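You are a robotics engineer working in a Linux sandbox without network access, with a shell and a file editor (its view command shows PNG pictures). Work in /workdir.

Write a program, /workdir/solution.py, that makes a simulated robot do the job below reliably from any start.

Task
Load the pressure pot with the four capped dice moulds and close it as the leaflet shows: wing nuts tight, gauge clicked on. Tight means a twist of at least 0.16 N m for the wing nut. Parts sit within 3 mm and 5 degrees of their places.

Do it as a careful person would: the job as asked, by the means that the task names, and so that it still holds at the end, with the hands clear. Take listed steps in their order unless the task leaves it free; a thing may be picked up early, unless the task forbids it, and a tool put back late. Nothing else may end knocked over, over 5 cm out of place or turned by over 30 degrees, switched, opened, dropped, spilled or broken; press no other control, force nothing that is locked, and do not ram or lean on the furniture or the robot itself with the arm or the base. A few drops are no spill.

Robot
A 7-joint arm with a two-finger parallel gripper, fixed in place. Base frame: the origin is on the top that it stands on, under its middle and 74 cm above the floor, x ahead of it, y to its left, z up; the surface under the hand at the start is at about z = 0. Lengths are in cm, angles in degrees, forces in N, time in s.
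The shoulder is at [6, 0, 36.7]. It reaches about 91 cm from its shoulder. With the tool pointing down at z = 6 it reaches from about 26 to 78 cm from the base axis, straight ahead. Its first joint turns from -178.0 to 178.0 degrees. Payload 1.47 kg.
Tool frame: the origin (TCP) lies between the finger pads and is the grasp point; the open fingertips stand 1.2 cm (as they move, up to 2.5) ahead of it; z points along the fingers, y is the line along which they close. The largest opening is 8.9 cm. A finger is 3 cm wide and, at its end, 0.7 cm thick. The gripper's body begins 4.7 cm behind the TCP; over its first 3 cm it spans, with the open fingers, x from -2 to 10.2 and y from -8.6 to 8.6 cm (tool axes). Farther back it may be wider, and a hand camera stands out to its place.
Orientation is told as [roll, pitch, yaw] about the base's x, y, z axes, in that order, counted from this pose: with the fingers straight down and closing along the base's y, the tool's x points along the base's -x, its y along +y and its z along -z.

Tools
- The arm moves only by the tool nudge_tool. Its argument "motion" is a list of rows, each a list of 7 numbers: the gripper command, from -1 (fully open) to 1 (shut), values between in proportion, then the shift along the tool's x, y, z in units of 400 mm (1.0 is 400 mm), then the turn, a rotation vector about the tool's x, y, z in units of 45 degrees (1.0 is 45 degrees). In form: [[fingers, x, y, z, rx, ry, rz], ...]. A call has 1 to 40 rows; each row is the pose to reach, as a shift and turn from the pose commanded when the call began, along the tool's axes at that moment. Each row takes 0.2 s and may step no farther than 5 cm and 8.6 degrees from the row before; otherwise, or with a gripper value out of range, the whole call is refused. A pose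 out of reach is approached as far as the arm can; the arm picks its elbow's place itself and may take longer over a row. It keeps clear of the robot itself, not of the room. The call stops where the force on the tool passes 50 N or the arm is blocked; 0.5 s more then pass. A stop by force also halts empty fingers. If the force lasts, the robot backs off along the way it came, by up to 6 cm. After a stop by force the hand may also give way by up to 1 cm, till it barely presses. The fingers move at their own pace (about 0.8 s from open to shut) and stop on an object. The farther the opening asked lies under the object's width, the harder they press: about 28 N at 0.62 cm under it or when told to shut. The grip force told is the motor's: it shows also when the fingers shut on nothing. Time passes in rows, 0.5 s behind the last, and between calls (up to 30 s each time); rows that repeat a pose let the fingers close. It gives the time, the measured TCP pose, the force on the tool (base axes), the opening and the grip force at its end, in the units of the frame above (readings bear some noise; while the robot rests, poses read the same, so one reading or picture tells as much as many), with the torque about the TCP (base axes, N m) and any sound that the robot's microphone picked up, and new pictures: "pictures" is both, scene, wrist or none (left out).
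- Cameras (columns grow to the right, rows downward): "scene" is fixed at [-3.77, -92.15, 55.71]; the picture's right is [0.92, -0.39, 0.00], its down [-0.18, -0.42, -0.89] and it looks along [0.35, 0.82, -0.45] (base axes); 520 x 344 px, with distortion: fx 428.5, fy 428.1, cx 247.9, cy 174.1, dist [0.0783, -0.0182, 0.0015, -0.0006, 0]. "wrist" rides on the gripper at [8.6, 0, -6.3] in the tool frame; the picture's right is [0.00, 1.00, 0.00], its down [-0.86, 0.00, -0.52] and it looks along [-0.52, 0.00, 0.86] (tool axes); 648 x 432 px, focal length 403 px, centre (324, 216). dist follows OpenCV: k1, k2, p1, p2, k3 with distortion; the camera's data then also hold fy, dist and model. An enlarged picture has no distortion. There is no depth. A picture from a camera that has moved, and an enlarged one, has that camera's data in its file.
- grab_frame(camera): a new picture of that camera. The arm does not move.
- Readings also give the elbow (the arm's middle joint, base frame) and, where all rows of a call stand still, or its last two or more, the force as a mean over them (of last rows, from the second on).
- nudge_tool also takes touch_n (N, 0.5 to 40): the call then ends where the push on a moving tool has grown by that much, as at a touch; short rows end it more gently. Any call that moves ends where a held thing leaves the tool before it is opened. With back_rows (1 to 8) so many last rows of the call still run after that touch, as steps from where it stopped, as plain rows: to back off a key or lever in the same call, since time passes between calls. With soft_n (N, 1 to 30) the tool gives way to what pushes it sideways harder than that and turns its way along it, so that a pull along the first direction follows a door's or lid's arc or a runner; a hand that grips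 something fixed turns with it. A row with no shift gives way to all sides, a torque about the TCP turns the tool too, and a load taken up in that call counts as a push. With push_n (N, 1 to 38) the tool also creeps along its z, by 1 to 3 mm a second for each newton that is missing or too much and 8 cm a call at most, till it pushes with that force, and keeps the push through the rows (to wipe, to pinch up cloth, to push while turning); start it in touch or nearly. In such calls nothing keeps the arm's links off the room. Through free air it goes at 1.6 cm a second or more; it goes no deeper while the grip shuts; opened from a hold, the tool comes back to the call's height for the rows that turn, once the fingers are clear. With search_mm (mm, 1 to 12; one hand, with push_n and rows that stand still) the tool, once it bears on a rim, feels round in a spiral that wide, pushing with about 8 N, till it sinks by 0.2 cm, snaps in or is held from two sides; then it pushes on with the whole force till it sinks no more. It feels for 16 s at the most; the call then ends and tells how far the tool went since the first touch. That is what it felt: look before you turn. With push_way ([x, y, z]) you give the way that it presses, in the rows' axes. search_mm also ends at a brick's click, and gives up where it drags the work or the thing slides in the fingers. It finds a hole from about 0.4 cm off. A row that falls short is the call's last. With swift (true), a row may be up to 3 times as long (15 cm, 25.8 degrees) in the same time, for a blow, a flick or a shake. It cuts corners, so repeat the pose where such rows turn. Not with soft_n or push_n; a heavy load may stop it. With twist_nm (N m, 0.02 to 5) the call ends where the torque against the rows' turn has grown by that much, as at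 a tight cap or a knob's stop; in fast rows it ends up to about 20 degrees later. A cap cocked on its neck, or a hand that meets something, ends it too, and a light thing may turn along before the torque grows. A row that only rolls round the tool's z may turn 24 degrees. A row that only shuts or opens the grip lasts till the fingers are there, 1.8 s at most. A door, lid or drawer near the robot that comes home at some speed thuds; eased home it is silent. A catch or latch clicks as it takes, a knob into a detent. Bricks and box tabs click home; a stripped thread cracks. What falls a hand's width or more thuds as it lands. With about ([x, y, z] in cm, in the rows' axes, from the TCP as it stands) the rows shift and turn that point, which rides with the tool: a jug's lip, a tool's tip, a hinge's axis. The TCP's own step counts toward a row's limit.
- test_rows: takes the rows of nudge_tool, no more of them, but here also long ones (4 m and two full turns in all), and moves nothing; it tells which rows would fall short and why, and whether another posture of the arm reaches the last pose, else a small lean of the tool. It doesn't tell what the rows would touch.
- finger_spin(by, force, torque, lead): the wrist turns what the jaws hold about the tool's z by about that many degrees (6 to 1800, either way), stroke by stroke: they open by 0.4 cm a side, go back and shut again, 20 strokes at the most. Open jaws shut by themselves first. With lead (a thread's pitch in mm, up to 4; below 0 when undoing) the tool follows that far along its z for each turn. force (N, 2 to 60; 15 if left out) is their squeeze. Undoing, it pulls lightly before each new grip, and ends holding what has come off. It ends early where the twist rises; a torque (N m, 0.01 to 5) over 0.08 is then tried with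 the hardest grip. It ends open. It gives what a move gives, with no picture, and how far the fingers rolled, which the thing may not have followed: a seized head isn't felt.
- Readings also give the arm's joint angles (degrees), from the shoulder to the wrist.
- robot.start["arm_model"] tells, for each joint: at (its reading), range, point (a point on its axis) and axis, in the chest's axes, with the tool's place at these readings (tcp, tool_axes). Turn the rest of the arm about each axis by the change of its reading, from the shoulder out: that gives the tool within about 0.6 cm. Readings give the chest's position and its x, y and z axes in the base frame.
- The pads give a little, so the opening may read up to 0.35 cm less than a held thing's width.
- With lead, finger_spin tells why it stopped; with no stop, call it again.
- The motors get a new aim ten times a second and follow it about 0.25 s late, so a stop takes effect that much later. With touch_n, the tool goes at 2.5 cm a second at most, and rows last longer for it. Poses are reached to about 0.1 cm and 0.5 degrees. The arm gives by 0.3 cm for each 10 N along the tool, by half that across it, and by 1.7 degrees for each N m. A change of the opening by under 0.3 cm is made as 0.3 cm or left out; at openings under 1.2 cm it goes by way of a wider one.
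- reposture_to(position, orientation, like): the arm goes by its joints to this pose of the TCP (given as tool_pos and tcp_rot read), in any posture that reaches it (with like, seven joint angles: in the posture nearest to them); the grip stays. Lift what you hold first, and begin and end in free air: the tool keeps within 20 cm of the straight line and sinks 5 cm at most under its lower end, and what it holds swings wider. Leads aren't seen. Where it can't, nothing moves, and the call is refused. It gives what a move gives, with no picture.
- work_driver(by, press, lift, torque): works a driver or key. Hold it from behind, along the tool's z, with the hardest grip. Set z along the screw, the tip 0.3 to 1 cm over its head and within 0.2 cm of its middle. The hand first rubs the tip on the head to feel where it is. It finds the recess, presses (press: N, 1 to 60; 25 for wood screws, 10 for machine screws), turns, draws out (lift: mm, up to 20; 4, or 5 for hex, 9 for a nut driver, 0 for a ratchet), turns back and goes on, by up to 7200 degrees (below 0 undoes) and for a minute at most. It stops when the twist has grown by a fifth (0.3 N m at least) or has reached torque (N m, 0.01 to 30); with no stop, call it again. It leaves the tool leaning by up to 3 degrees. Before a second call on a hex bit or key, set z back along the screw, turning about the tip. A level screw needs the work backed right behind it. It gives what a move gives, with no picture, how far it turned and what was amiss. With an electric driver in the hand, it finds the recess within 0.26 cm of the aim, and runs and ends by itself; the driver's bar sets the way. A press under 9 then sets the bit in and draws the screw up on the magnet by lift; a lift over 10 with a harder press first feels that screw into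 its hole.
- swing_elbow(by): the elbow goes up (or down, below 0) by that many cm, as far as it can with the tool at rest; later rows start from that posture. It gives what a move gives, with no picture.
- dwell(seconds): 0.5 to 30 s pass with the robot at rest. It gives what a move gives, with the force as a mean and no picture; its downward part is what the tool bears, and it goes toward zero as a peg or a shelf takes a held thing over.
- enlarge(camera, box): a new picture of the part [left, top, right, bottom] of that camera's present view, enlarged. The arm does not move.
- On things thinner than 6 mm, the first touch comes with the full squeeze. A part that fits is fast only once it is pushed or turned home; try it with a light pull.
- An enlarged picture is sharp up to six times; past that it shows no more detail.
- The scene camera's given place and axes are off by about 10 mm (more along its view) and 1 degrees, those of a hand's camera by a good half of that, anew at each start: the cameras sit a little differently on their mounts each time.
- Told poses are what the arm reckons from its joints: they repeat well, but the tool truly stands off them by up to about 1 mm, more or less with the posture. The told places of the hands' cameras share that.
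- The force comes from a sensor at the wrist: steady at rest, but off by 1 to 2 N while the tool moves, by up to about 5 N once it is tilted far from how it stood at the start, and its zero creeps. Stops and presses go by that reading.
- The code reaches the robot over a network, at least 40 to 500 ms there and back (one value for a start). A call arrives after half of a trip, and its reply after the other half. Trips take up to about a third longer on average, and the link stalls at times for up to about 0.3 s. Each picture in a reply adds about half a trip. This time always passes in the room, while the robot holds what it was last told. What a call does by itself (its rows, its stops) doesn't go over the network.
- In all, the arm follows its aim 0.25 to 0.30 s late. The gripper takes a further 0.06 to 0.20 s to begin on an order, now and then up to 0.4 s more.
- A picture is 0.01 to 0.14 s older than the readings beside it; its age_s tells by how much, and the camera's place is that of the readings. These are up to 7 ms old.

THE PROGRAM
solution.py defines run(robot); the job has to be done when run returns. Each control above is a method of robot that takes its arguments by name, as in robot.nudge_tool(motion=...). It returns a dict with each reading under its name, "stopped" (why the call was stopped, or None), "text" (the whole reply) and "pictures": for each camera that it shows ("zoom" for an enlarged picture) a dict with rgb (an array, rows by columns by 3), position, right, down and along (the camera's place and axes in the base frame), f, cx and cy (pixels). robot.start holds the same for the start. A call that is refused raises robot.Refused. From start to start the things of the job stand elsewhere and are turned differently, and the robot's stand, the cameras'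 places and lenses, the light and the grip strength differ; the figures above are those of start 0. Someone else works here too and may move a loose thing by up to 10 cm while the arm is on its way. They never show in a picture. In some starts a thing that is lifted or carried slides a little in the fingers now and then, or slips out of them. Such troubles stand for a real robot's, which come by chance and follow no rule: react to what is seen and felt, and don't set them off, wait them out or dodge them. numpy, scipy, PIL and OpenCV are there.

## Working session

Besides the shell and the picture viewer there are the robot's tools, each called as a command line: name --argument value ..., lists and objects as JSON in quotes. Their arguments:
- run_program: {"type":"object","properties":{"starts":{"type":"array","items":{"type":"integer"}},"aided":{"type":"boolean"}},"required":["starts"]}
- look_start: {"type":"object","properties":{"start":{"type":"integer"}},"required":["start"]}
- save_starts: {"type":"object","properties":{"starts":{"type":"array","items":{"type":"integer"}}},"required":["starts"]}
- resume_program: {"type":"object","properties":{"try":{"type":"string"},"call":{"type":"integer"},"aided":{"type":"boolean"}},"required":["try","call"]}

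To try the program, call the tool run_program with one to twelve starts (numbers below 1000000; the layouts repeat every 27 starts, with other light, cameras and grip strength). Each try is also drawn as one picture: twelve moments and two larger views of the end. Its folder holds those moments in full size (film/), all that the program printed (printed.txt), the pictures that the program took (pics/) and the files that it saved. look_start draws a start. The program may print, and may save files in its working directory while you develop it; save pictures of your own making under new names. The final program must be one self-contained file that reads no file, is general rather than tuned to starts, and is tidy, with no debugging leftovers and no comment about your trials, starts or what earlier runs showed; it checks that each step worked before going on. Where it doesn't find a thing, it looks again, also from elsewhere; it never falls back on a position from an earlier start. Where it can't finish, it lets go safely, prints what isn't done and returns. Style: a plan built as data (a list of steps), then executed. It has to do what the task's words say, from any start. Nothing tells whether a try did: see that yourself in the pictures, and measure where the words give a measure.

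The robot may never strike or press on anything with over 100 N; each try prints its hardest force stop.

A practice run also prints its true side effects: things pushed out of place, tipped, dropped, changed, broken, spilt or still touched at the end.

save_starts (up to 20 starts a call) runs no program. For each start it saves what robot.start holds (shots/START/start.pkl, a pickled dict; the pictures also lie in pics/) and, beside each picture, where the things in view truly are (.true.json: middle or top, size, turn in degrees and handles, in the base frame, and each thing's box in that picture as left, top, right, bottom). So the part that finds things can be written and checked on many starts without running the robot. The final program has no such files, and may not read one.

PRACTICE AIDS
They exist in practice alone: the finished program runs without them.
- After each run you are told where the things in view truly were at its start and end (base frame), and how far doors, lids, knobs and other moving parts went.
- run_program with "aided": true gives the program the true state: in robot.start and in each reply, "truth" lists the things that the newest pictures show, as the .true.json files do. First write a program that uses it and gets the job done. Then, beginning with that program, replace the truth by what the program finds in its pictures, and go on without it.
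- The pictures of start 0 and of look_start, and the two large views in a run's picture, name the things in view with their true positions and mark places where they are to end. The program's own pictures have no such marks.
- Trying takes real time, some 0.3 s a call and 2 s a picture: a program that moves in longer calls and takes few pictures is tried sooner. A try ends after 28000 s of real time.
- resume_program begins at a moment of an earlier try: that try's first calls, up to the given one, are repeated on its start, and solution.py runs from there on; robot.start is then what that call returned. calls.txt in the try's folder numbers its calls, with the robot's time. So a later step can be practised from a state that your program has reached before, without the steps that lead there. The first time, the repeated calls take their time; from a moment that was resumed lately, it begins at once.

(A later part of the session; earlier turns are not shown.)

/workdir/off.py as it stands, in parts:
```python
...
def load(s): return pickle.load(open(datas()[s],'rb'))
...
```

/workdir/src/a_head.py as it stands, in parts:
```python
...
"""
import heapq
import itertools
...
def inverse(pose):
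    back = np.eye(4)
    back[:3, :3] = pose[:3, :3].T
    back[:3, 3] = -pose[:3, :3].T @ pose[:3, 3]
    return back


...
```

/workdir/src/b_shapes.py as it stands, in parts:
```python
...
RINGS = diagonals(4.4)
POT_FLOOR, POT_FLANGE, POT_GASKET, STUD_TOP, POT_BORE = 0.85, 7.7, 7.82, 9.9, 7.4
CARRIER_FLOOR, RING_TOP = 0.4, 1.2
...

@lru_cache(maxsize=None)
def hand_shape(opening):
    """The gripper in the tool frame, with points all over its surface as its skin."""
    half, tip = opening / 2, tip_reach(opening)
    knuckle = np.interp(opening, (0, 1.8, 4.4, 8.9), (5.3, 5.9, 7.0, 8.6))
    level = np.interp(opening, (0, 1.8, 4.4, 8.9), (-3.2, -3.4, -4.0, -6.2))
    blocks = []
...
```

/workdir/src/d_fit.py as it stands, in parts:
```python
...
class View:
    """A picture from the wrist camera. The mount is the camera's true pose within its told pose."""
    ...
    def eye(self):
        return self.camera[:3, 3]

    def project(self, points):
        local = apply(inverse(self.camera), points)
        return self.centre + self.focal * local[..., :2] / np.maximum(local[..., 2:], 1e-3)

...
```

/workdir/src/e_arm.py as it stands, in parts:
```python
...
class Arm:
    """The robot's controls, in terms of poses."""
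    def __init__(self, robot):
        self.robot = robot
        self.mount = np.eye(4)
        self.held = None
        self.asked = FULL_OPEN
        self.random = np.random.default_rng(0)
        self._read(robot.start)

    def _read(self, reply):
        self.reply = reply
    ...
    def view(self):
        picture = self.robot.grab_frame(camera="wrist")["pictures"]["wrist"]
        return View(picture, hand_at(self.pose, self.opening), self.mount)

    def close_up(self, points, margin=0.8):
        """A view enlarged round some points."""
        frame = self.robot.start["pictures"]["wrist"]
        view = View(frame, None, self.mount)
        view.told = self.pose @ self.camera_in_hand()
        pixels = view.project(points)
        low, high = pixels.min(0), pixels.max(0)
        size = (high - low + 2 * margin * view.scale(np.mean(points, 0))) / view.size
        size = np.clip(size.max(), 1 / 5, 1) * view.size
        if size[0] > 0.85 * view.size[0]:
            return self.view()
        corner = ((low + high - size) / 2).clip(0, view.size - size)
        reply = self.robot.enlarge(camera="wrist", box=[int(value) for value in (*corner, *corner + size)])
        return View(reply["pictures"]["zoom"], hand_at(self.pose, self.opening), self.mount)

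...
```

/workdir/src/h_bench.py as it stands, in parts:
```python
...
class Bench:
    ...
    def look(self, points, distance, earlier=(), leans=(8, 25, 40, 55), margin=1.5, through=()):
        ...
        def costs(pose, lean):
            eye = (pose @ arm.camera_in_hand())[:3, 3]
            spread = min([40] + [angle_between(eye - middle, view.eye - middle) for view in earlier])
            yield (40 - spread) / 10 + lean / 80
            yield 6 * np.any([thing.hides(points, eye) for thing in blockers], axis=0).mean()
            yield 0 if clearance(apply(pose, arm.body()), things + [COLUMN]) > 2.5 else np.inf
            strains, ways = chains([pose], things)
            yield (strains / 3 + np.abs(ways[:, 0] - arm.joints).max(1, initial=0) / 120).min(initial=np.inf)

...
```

```bash
cd /workdir && cat src/g_find.py && cat off.py && cat runs/011_start0/log.txt | cut -c1-260 | head -90
```

```text
# ---------------------------------------------------------------- finding things in views from above

PITCH = 0.2
GRID = np.stack(np.meshgrid(np.arange(-40, 84, PITCH), np.arange(-88, 88, PITCH)), -1)
HUES = {"grey": (0.02, -0.05), "board": (-0.3, 0.18), MOULD: (0.36, 0.1), CAP: (0.25, 0.45),
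        "cloth": (-0.85, 0.0), "wood": (0.3, -0.35), "red": (0.95, 0.0)}
RIMS = {POT: (7.85, POT_GASKET), COVER: (10.3, COVER_TOP), CARRIER: (7.15, CARRIER_FLOOR), GAUGE: (2.0, 3.8)}
BOARD_TOP = 1.0


def blurred(chart, cm):
    return cv2.GaussianBlur(chart.astype(np.float32), (0, 0), cm / PITCH)


def flatten(view, z, blockers):
    """The view's log colours laid on the grid at a height, and where it sees the grid."""
    points = np.dstack([GRID, np.full(GRID.shape[:2], z)])
    pixels = view.project(points)
    colours = cv2.remap(np.log(cv2.GaussianBlur(view.rgb.astype(np.float32), (0, 0), 0.7) + 8),
                        pixels.astype(np.float32), None, cv2.INTER_LINEAR, borderMode=cv2.BORDER_REPLICATE)
    seen, points = view.within(pixels[2::4, 2::4]), points[2::4, 2::4]
    for thing in [view.hand, *blockers]:
        if seen.any():
            seen[seen] = ~thing.hides(points[seen], view.eye)
    seen = cv2.erode(seen.astype(np.uint8), np.ones((3, 3), np.uint8))
    return colours, cv2.resize(seen, GRID.shape[1::-1], interpolation=cv2.INTER_NEAREST) > 0


def hue_chart(views, hue, z, blockers):
    """For each cell of the grid, the share of the views that show this hue there; steep ones count most."""
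    hits, looks = 0, 1e-3
    for view in views:
        colours, seen = flatten(view, z, blockers)
        chroma = blurred(colours[..., ::2] - colours[..., 1:2], 0.25)[seen]
        nearest = np.argmin([np.hypot(*(chroma - value).T) for value in HUES.values()], axis=0)
        weight = seen / (1 + (np.linalg.norm(GRID - view.eye[:2], axis=2) / (0.5 * view.eye[2])) ** 4)
        looks = looks + weight
        weight[seen] *= nearest == list(HUES).index(hue)
        hits = hits + weight
    return hits / looks


def edge_chart(view, z, blockers):
    """The view's edges on the grid as complex numbers: their clearness and twice their direction."""
    colours, seen = flatten(view, z, blockers)
    slopes = cv2.Sobel(colours, cv2.CV_32F, 1, 0) + 1j * cv2.Sobel(colours, cv2.CV_32F, 0, 1)
    edges = (slopes * slopes).sum(2) * seen
    grain = np.median(np.abs(edges[seen])) if seen.any() else 0
    return edges / (np.abs(edges) + 0.4 + 12 * grain), seen


def peaks(chart, least, spacing, count):
    """The highest points of a chart, some way apart: their places and heights."""
    chart, found = chart.copy(), []
    while len(found) < count and chart.max() > least:
        place = GRID[np.unravel_index(chart.argmax(), chart.shape)]
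        found.append((place, float(chart.max())))
        chart[np.hypot(GRID[..., 0] - place[0], GRID[..., 1] - place[1]) < spacing] = 0
    return found


def patches(chart, least_area):
    """The outlines of the large patches of a chart, the largest first."""
    outlines = cv2.findContours((blurred(chart, 0.4) > 0.5).astype(np.uint8), cv2.RETR_EXTERNAL, cv2.CHAIN_APPROX_NONE)[0]
    outlines = sorted((line for line in outlines if cv2.contourArea(line) * PITCH ** 2 > least_area), key=cv2.contourArea)
    return [GRID[line[:, 0, 1], line[:, 0, 0]].astype(np.float32) for line in outlines[::-1]]


def find_board(views):
    """The board, with its x axis across it and away from the robot, or None."""
    pieces = patches(hue_chart(views, "board", BOARD_TOP, [STAND]), 120)
    if not pieces:
        return None
    middle, sizes, angle = cv2.minAreaRect(np.vstack(pieces))
    pose = shift(*middle) @ turn(Z, angle + 90 * (sizes[0] > sizes[1]))
    pose = pose @ turn(Z, 180 * (pose[:2, 0] @ middle < 0))
    half_depth, half_length = sorted(np.divide(sizes, 2) + 0.1)
    return Thing(Shape("board", [box((-half_depth, half_depth), (-half_length, half_length), (0, BOARD_TOP))]), pose)


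def find_room(views, board):
    """What stands round the board: the leaflet that leans behind it, the wall beyond and any heap of cloth."""
    back = board.pose @ shift(board.shape.skin[:, 0].max())
    leaflet = Hull([(x, y, z) for y in (-25.5, 25.5) for x, z in ((1.2, 0), (11.5, 28), (25, 28), (25, 0))])
    room = [Thing(Shape("leaflet", [leaflet]), back), Thing(Shape("wall", [box((21, 60), (-150, 150), (0, 150))]), back)]
    for line in patches(hue_chart(views, "cloth", 2.0, [STAND, *room]), 30):
        corners = cv2.approxPolyDP(cv2.convexHull(line), 0.5, True)[:, 0]
        middle = corners.mean(0)
        heap = Hull([(*(corner - middle) * share, z) for corner in corners for share, z in ((1, 0), (1, 4), (0.65, 14))])
        room.append(Thing(Shape("cloth", [heap]), shift(*middle), doubt=0.5))
    return room


def find_round(shape, views, blockers, area, level=BOARD_TOP):
    """The best fit of a thing that stands upright on a level and shows a round rim, or None."""
    radius, height = RIMS[shape]
    steps = np.arange(-int(radius / PITCH) - 4, int(radius / PITCH) + 5) * PITCH
    offsets = steps + 1j * steps[:, None]
    band = np.exp(-((np.abs(offsets) - radius) / 0.35) ** 2)
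    kernel = band * np.exp(-2j * np.angle(offsets)) / band.sum()
    votes = [fftconvolve(edge_chart(view, level + height, blockers)[0], kernel, "same").real for view in views]
    best = None
    for place, _ in peaks(np.max(votes, 0) * area, 0.06, 3, 3):
        cell = np.round((place - GRID[0, 0]) / PITCH).astype(int)
        view = views[np.argmax([vote[cell[1], cell[0]] for vote in votes])]
        thing = locate(shape, [view], np.r_[place, level + shape.height / 2], attitudes(shape, (0,)),
                       blockers, 0.8, STANDING)
        best = thing if not best or thing.score > best.score else best
    return best and replace(best, doubt=0.3)


def sighting(shape, place, score):
    return Thing(shape, shift(*place, BOARD_TOP), 0.6, score)


def find_coloured(shape, views, blockers, area, count):
    """The likeliest places of moulds or caps, by their colour."""
    chart = blurred(hue_chart(views, shape, shape.height + 0.5, blockers), 1.3) * area
    return [sighting(shape, *peak) for peak in peaks(chart, 0.2, 3.6, count)]


def find_small(views, blockers, area, count):
    """The likeliest places of other small things: where edges of all directions lie together."""
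    total, looks = 0, 0
    for view in views:
        edges, seen = edge_chart(view, BOARD_TOP + 0.5, blockers)
        total = total + seen * (blurred(np.abs(edges), 0.9) - np.hypot(blurred(edges.real, 0.9), blurred(edges.imag, 0.9)))
        looks = looks + seen
    return [sighting(NUT, *peak) for peak in peaks(total / np.maximum(looks, 1) * area, 0.06, 3.2, count)]
import pickle,glob,sys,time
from lib import *
np.set_printoptions(precision=2,suppress=True,linewidth=220)
def mk(d,mount): return View(d['pic'],hand_at(d['pose'],d['opening']),mount)
def sheet(ims,cols,sc=1.0,name='m'):
    h,w=ims[0].shape[:2]; w,h=int(w*sc),int(h*sc); M=np.zeros((h*((len(ims)+cols-1)//cols),w*cols,3),np.uint8)
    for i,x in enumerate(ims): M[h*(i//cols):h*(i//cols+1),w*(i%cols):w*(i%cols+1)]=cv2.resize(x,(w,h),interpolation=cv2.INTER_AREA if sc<1 else cv2.INTER_CUBIC)
    cv2.imwrite(f'/workdir/pics/{name}.png',M[...,::-1])
def draw(v,things,blockers=(),col=(0,255,0),im=None):
    im=v.rgb.copy() if im is None else im
    for t in things:
        for p in v.edges(t,[*blockers,v.hand])[1]: cv2.circle(im,tuple(np.round(p*16).astype(int)),10,col,-1,cv2.LINE_AA,4)
    return im
def datas():
    out={}
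    for f in sorted(glob.glob('/workdir/runs/*/data.pkl')): out[int(f.split('start')[1].split('/')[0])]=f
    return out
def load(s): return pickle.load(open(datas()[s],'rb'))
def calib(s,d=None):
    d=d or load(s); mount=np.eye(4)
    V=[mk(x,mount) for x in d['cal']]; S=[mk(x,mount) for x in d['survey']]
    pot=[t for t in d['truth'] if t['name']=='pressure pot'][0]
    P=Thing(POT,shift(*pot['centre'][:2],1)@turn(Z,pot['yaw']))
    refine(P,V+S,leeway=STANDING,reaches=(2,.6,.3,.3,.25,.2,.2,.15,.1,.08,.06,.06),mount=True)
    return d,mount,P,V,S
def profile(items,rs,zs,n=72,signed=False,blur=0.8):
    """items: (view, pose, blockers(list of Things))"""
    a=np.linspace(0,2*np.pi,n,endpoint=False); R,Zz,A=np.meshgrid(rs,zs,a)
    pts=np.stack([R*np.cos(A),R*np.sin(A),Zz],-1); ways=np.stack([-np.sin(A),np.cos(A),0*A],-1)
    tot=0;cnt=0
    for v,pose,bl in items:
        p=apply(pose,pts); px=v.project(p); al=unit(v.project(p+.01*ways@pose[:3,:3].T)-px); nm=al[...,::-1]*(1,-1)
        ok=v.within(px)
        for b in bl: ok&=~b.hides(p.reshape(-1,3),v.eye).reshape(ok.shape)
        g=px.reshape(len(zs),-1,2).astype(np.float32)
        gx,gy=[cv2.remap(sl,g,None,cv2.INTER_CUBIC).reshape(*R.shape,3) for sl in v.slopes(blur)]
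        ac=gx*nm[...,:1]+gy*nm[...,1:]
        st=np.linalg.norm(ac,axis=-1); st=np.log1p(st/3)
        if signed: st=st*np.sign(ac.sum(-1))
        tot=tot+(st*ok).sum(-1); cnt=cnt+ok.sum(-1)
    return tot/np.maximum(cnt,1)
def peaks(M,rs,zs,k=12):
    from scipy.ndimage import maximum_filter
    A=np.abs(M); m=(A==maximum_filter(A,5)); i,j=np.nonzero(m); o=np.argsort(-A[i,j])[:k]
    return [(round(rs[j[q]],2),round(zs[i[q]],2),round(float(M[i[q],j[q]]),2)) for q in o]
def showprof(M,rs,zs,sc=6):
    A=(255*(M-M.min())/(M.max()-M.min())).astype(np.uint8)[::-1]
    im=cv2.applyColorMap(cv2.resize(A,None,fx=sc,fy=sc,interpolation=cv2.INTER_CUBIC),cv2.COLORMAP_VIRIDIS)[...,::-1].copy()
    for r in np.arange(np.ceil(rs[0]*2)/2,rs[-1],.5):
        x=int((r-rs[0])/(rs[1]-rs[0])*sc+sc/2); cv2.line(im,(x,0),(x,8),(255,255,255)); cv2.putText(im,f'{r:.1f}',(x-10,20),0,.35,(255,255,255))
    for z in np.arange(np.ceil(zs[0]*2)/2,zs[-1],.5):
        y=int((zs[-1]-z)/(zs[1]-zs[0])*sc+sc/2); cv2.line(im,(0,y),(8,y),(255,255,255)); cv2.putText(im,f'{z:.1f}',(10,y+3),0,.35,(255,255,255))
    return im
import json
def fromfile(f,mount):
    p=json.load(open(f[:-3]+'json')); p['rgb']=cv2.imread(f)[...,::-1]
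    return View(p,hand_at(shift(0,0,500),8.8),mount)
def fl(L): return [tuple(float(y) for y in x) for x in L]
SH={'mould carrier':CARRIER,'dice mould':MOULD,'mould cap':CAP,'pot cover':COVER,'wing nut':NUT,'pressure gauge':GAUGE,'pressure pot':POT}
def tpose(t,tilt=False):
    sh=SH[t['name']]; return Thing(sh,shift(*(np.array(t['centre'])-sh.middle))@turn(Z,t['yaw']))
#23 36s REFUSED reposture_to it found no way there; nothing moved
#30 50s pot [26.53 0.09 1.00] -89.84 0.68 mount [-0.38 0.25 0.50] [-0.05 -0.65 0.08]
#34 78s survey [('cov', 43, -38, 0.77), ('car', 23, 21, 0.57), ('mou', 26, 40, 0.62), ('mou', 19, 32, 0.61), ('mou', 19, 40, 0.61), ('mou', 28, 34, 0.59), ('cap', 45, 34, 0.76), ('cap', 38, 40, 0.75), ('cap', 41, 3, 0.74), ('cap', 34, 47, 0.73), ('gau', 34, -1
#34 78s ===== carrier
#40 100s inspect carrier 2 [22.53 21.09 4.25] tilt 0.82 score 0.54 | err [0.03 0.09 0.05] tilt 0 yawerr 0.40
#46 115s hover [-0.02 -0.14 -0.01] 0.47 | err [0.01 -0.05 0.05] tilt 0 yawerr 0.05
#48 118s at [0.04 0.09 -0.01] [-0.18 -0.05 -0.03]
#51 121s grip 1.80 21.30 [0.50 -0.30 0.00] [-0.00 0.02 -0.01]
#53 125s lifted 1.80 [0.30 0.00 -1.20] None
#59 133s in hand [0.02 -0.07 7.32] was [-0.02 -0.01 7.44] [-0.21 0.45 -0.53] 0.40 | err [-0.04 -0.05 0.03] tilt 1 yawerr -0.40
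#59 133s anchor [-0.04 -0.07 0.02] [0.01 0.03 0.15] 0.57 | err [-0.00 0.02 -0.03] tilt 0 yawerr 0.32
#61 136s in hand [-0.01 -0.08 7.30] was [0.02 -0.07 7.32] [0.24 0.37 0.04] 0.42 | err [-0.02 -0.06 0.02] tilt 0 yawerr -0.76
#61 136s anchor [0.02 0.01 0.02] [0.08 -0.02 0.20] 0.55 | err [0.02 0.02 -0.01] tilt 0 yawerr 0.52
#64 147s down [0.08 0.08 0.12] [0.20 -1.10 1.40] [0.08, 0.14, -0.05] stopped in row 33: the force on the tool changed by as much as was asked; the commanded pose now lies on the row's line, as far along as the tool got None
#73 159s check carrier [-0.18 0.05 0.08] [0.33 0.45 1.16] 0.50 | err [0.01 0.02 -0.01] tilt 0 yawerr -0.24
#73 159s ===== mould 1
#78 167s inspect mould 2 [26.04 39.52 2.62] tilt 1.32 score 0.70 | err [0.04 0.02 0.12] tilt 0 yawerr 0.30
#84 187s hover [0.04 0.08 0.02] 0.71 | err [0.08 0.09 0.14] tilt 0 yawerr 0.27
#86 190s at [0.01 -0.03 0.01] [-0.35 -0.38 0.27]
#90 194s grip 3.84 26.40 [0.20 0.00 0.10] [-0.06 -0.05 -0.08]
#92 197s lifted 3.84 [0.20 0.00 -0.60] None
#98 208s in hand [0.12 0.02 4.30] was [0.29 -0.05 4.13] [-0.85 0.68 -0.05] 0.62 | err [0.09 -0.21 0.01] tilt 2 yawerr -1.52
#98 208s anchor [-0.02 -0.01 0.05] [0.03 0.00 0.51] 0.68 | err [-0.04 0.06 -0.03] tilt 0 yawerr 0.10
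#100 213s in hand [0.02 0.04 4.35] was [0.12 0.02 4.30] [0.15 0.58 0.09] 0.59 | err [0.19 -0.21 -0.05] tilt 1 yawerr -1.45
#100 214s anchor [-0.03 0.04 0.02] [0.01 0.00 0.00] 0.55 | err [-0.07 0.09 -0.02] tilt 0 yawerr 0.10
#104 219s down [-0.02 0.02 0.68] [0.10 0.00 -0.50] [0.0, 0.03, 0.0] stopped in row 8: the force on the tool changed by as much as was asked; the commanded pose now lies on the row's line, as far along as the tool got None
#105 240s search [1.10 -0.62 0.24] [0.40 2.70 5.50] clock: 240.5
tool_pos: [30.24, -2.86, 6.87]
tcp_rot: [0.3, -9.8, -43.9]
contact_force: [0.4, 2.7, 5.5]
mean force: [0.76, -1.87, 7.47]
torque: [0.01, -0.05, 0.03]
gripper_width: 3.84
grip_force: 26.2
joint angles: [28.4, 16.5, -16.7, 153.4, 147.3, -6.0, 88.8]
elbow: [18.28, 4.88, 63.39]
joints allow a turn about the tool's z of: [120.0, -330.0]
the tool went since the first touch: [1.1, -0.62, -0.41]
chest position: [0.01, 0.0, 36.69]
chest axes: [[1.0, 0.0, 0.0001], [0.0, 1.0, 0.0], [-0.0001, 0.0, 1.0]]
#114 255s check mould 1 [0.54 0.92 0.13] [-4.94 0.30 2.27] 0.21 | err [0.58 -0.52 0.18] tilt 0 yawerr -1.31
#114 255s ===== mould 2
#120 264s inspect mould 2 [18.52 32.11 2.60] tilt 0.94 score 0.69 | err [0.02 0.01 0.10] tilt 0 yawerr 0.36
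#125 283s hover [-0.05 0.03 0.01] 0.78 | err [-0.02 0.04 0.11] tilt 0 yawerr 0.32
#127 286s at [0.03 -0.06 0.01] [-0.25 -0.01 0.03]
#131 289s grip 3.84 26.30 [0.60 -1.10 3.60] [0.00 0.08 0.01]
#133 293s lifted 3.84 [0.40 -0.10 -0.70] None
#135 298s REFUSED reposture_to it found no way there; nothing moved
#143 312s in hand [0.05 -0.01 4.41] was [0.32 0.09 4.22] [-0.95 -0.51 0.06] 0.54 | err [0.26 0.16 -0.01] tilt 2 yawerr 0.37
#143 312s anchor [0.04 -0.03 -0.02] [-0.04 0.08 -0.38] 0.68 | err [0.04 0.04 -0.03] tilt 0 yawerr -0.11
#145 319s in hand [-0.07 -0.03 4.43] was [0.05 -0.01 4.41] [-1.00 0.20 -0.45] 0.52 | err [0.26 0.21 0.03] tilt 1 yawerr -0.07
#145 319s anchor [-0.04 -0.02 0.04] [-0.00 0.02 0.00] 0.49 | err [-0.01 0.02 0.00] tilt 0 yawerr -0.11
#149 327s down [0.04 -0.03 0.58] [0.60 0.10 0.00] [0.02, 0.04, 0.02] stopped in row 10: the force on the tool changed by as much as was asked; the commanded pose now lies on the row's line, as far along as the tool got None
#150 332s STOPPED nudge_tool stopped in row 10: it sank and bears again, or is held from two sides; the commanded pose is now the measured one
#150 332s search [-0.05 0.10 -0.13] [0.00 -0.80 2.40] clock: 334.4
tool_pos: [28.88, 3.0, 6.66]
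tcp_rot: [-1.3, -10.3, 46.8]
contact_force: [0.0, -0.8, 2.4]
mean force: [0.27, 1.08, 6.76]
torque: [-0.01, -0.01, -0.01]
gripper_width: 3.84
grip_force: 26.7
joint angles: [-6.2, 10.9, 23.0, 160.4, 131.0, -0.1, 18.4]
elbow: [16.39, 0.91, 64.6]
joints allow a turn about the tool's z of: [210.0, -210.0]
the tool went since the first touch: [-0.19, 0.02, -0.55]
chest position: [0.01, 0.0, 36.69]
chest axes: [[1.0, 0.0, 0.0], [0.0, 1.0, 0.0], [0.0, 0.0, 1.0]]
stopped in row 10: it sank and bears again, or is held from two sides; the commanded pose is now the measured one
#159 344s check mould 2 [0.06 -0.46 -0.00] [-2.95 -1.71 0.32] 0.50 | err [-0.02 0.07 0.07] tilt 0 yawerr -0.55
#159 344s ===== mould 3
#164 352s inspect mould 2 [18.54 39.52 2.57] tilt 0.83 score 0.81 | err [0.04 0.02 0.07] tilt 0 yawerr 0.09
#170 377s hover [-0.07 0.06 0.02] 0.79 | err [-0.02 0.08 0.10] tilt 0 yawerr 0.06
#172 379s at [-0.03 -0.08 -0.06] [0.21 0.10 -0.08]
#176 383s grip 3.84 26.40 [-0.90 -0.30 2.60] [-0.03 0.03 0.11]
#178 386s lifted 3.84 [0.40 0.10 -0.60] None
#180 391s REFUSED reposture_to it found no way there; nothing moved
#183 396s REFUSED reposture_to it found no way there; nothing moved
#185 400s REFUSED reposture_to it found no way there; nothing moved
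#194 420s in hand [0.12 -0.11 4.42] was [0.29 0.06 4.32] [-0.66 0.16 0.12] 0.58 | err [-0.03 0.18 0.09] tilt 1 yawerr 0.16
#194 420s anchor [0.07 0.01 0.05] [0.03 -0.00 0.49] 0.62 | err [0.05 0.06 -0.00] tilt 0 yawerr 0.43
#196 425s in hand [0.04 -0.16 4.46] was [0.12 -0.11 4.42] [-0.16 0.36 0.16] 0.47 | err [-0.15 0.29 0.01] tilt 1 yawerr 0.81
#196 425s anchor [0.01 -0.06 0.03] [-0.02 0.00 0.00] 0.45 | err [0.06 0.00 0.03] tilt 0 yawerr 0.43
#200 431s down [-0.02 0.02 0.69] [0.00 -0.20 0.30] [-0.01, 0.07, 0.03] stopped in row 7: the force on the tool changed by as much as was asked; the commanded pose now lies on the row's line, as far along as the tool got None
#201 443s STOPPED nudge_tool stopped in row 10: it sank and bears again, or is held from two sides; the commanded pose is now the measured one
#201 443s search [-0.72 -0.22 0.13] [0.40 0.10 0.90] clock: 450.3
tool_pos: [23.01, 2.33, 6.96]
tcp_rot: [-1.8, -9.6, 136.8]
contact_force: [0.4, 0.1, 0.9]
mean force: [-0.54, 0.25, 7.02]
```

View /workdir/start0/pics/000_scene.png

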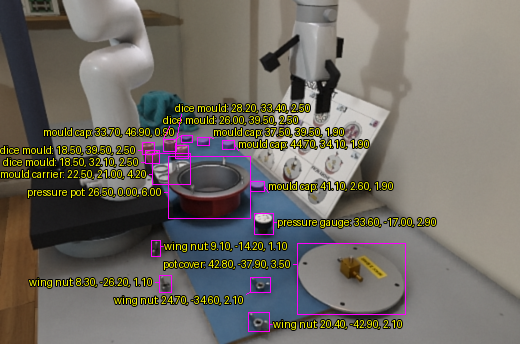

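```bash
cd /workdir && python - <<'E'
import re
def sub(f,a,b,c=1):
    s=open(f).read(); assert a in s,(f,a); open(f,'w').write(s.replace(a,b) if c==0 else s.replace(a,b,c))
sub('src/b_shapes.py','= 0.85, 7.7, 7.82','= 0.9, 7.7, 7.82')
sub('src/e_arm.py','''        self._read(robot.start)

''','''        self.frame = View(self._read(robot.grab_frame(camera="wrist"))["pictures"]["wrist"], None, self.mount)
        self.camera = inverse(self.pose) @ self.frame.told

''')
sub('src/e_arm.py','''        picture = self.robot.grab_frame(camera="wrist")["pictures"]["wrist"]
''','''        picture = self._read(self.robot.grab_frame(camera="wrist"))["pictures"]["wrist"]
''')
sub('src/e_arm.py','''        frame = self.robot.start["pictures"]["wrist"]
        view = View(frame, None, self.mount)
        view.told = self.pose @ self.camera_in_hand()
''','''        view = self.frame
        view.told = self.pose @ self.camera
''')
sub('src/e_arm.py','''    @lru_cache
    def camera_in_hand(self):
        start = Arm(self.robot)
        return inverse(start.pose) @ View(self.robot.start["pictures"]["wrist"], None, self.mount).told

''','')
sub('src/e_arm.py','self.camera_in_hand()','self.camera',0)
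sub('src/h_bench.py','arm.camera_in_hand()','arm.camera',0)
sub('src/d_fit.py','''    def project(self, points):''','''    def from_hand(self):
        """The same view, told in the tool frame."""
        view = copy.copy(self)
        view.told, view.hand = inverse(self.hand.pose) @ self.told, replace(self.hand, pose=np.eye(4))
        return view

    def project(self, points):''')
sub('src/a_head.py','import heapq','import copy\nimport heapq')
E
sed -n 1,30p runs/011_start0/calls.txt | cut -c1-200; ls runs/011_start0 | head -30; python - <<'E'
import pickle
s=pickle.load(open('/workdir/shots/0/start.pkl','rb')); print(s.keys())
E
cat t8.py
```

```text
1 2.1 s reposture_to
2 4.2 s reposture_to
3 5.6 s reposture_to
4 6.1 s grab_frame
5 8.6 s reposture_to
6 9.1 s grab_frame
7 11.6 s reposture_to
8 12.1 s grab_frame
9 13.9 s reposture_to
10 14.3 s grab_frame
11 16.9 s reposture_to
12 17.3 s grab_frame
13 19.2 s reposture_to
14 19.7 s grab_frame
15 26.6 s reposture_to
16 27.0 s grab_frame
17 29.6 s reposture_to
18 30.0 s grab_frame
19 31.9 s reposture_to
20 32.4 s grab_frame
21 34.8 s reposture_to
22 36.8 s reposture_to
23 40.5 s reposture_to
24 42.2 s reposture_to
25 42.7 s grab_frame
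26 47.1 s reposture_to
27 47.6 s grab_frame
28 50.5 s reposture_to
29 51.0 s grab_frame
30 54.3 s reposture_to
calls.txt
film
film.png
log.txt
pics
printed.txt
solution.py
state_carrier.pkl
state_mould 1.pkl
state_mould 2.pkl
state_mould 3.pkl
state_mould 4.pkl
dict_keys(['stopped', 'text', 'clock', 'tool_pos', 'tcp_rot', 'contact_force', 'torque', 'gripper_width', 'grip_force', 'joint angles', 'elbow', 'chest position', 'chest axes', 'pictures', 'arm_model'])
from off import *
print({k.name:[len(holds(g)) for g in v] for k,v in GRIPS.items()},len(hand_shape(4.0).skin))
for s in map(int,sys.argv[1:]):
    d,mount,P,V,S=calib(s); P.pose[2,3]=1
    F=P.pose@turn(Z,90); F[2,3]=0
    room=[TABLE,STAND,Thing(Shape('board',[box((-13.5,20.5),(-45,45),(0,1))]),F),Thing(Shape('back',[Hull([(x,y,z) for y in (-27,27) for x,z in ((22,0),(34,28),(60,28),(60,0))]),box((42,60),(-90,90),(0,120))]),F)]
    T=[]
    for t in d['truth']:
        if t['name'] in SH and t['name']!='pressure pot':
            th=tpose(t)
            if t['tilt']>5:
                g=[g for u,g in d['nuts']+d['round'] if u is t][0]
                th=locate(th.shape,[mk(x,mount) for x in g],np.array(t['centre']),attitudes(th.shape,(0,25,50,90,120)),span=1,tries=10); th.pose[2,3]-=.1
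            T.append(th)
    steps=[(CARRIER,P.pose@shift(z=POT_FLOOR),11)]+[(MOULD,P.pose@shift(*at,POT_FLOOR+CARRIER_FLOOR),10) for at in RINGS]+[(CAP,P.pose@shift(*at,POT_FLOOR+CARRIER_FLOOR+2.4),8) for at in RINGS]+[(COVER,P.pose@shift(z=POT_GASKET),4)]+[(NUT,P.pose@shift(*at,POT_GASKET+COVER_TOP),4) for at in STUDS]+[(GAUGE,P.pose@shift(z=POT_GASKET+3.6),4)]
    done=[P]
    for sh,seat,rise in steps:
        c=[t for t in T if t.shape is sh]
        if not c: continue
        th=c[0]; T.remove(th); t0=time.time()
        pl=GraspPlanner(th,room+T+done,5)
        sides=GRIPS[sh][0].sides if sh is COVER else range(0,360,15)
        places=[Place(seat@turn(Z,a),rise,None if sh is NUT else a,180*(sh is NUT)) for a in sides]
        r=pl.grasp(places,GRIPS[sh][:1],1 if sh in(NUT,COVER,GAUGE) else 21); how='seat'
        if not r:
            spot=F@shift(12,-18,1); how='spot'
            places=[Place(spot@shift(z=0.84*np.sin(np.radians(abs(k))))@turn(Z,a)@turn(Y,k),5,cost=abs(k)/12) for a in range(0,360,45) for k in (0,-15,15,-30,30)]
            r=pl.grasp(places,GRIPS[sh])
        if r:
            g,p=r; h=g.hold
            print(s,sh.name,th.middle.round(0),round(tilt_of(th.pose)),how,'w',h.grip.width,'lean',round(90-bearing(-h.pose[[0,2],2])),'tip',apply(h.pose,(0,0,tip_reach(h.grip.width))),'side',g.side,'open',g.opening,'way',g.way.round(1),'cam@put',round(bearing((p.pose@h.pose)[:3,0])),'res',round(tilt_of(p.pose)),np.array(list(pl._costs(h,g.side,p))).round(1),round(time.time()-t0,1))
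        else: print(s,sh.name,th.middle,round(tilt_of(th.pose)),'NONE',round(time.time()-t0,1))
        done.append(Thing(sh,seat))
```

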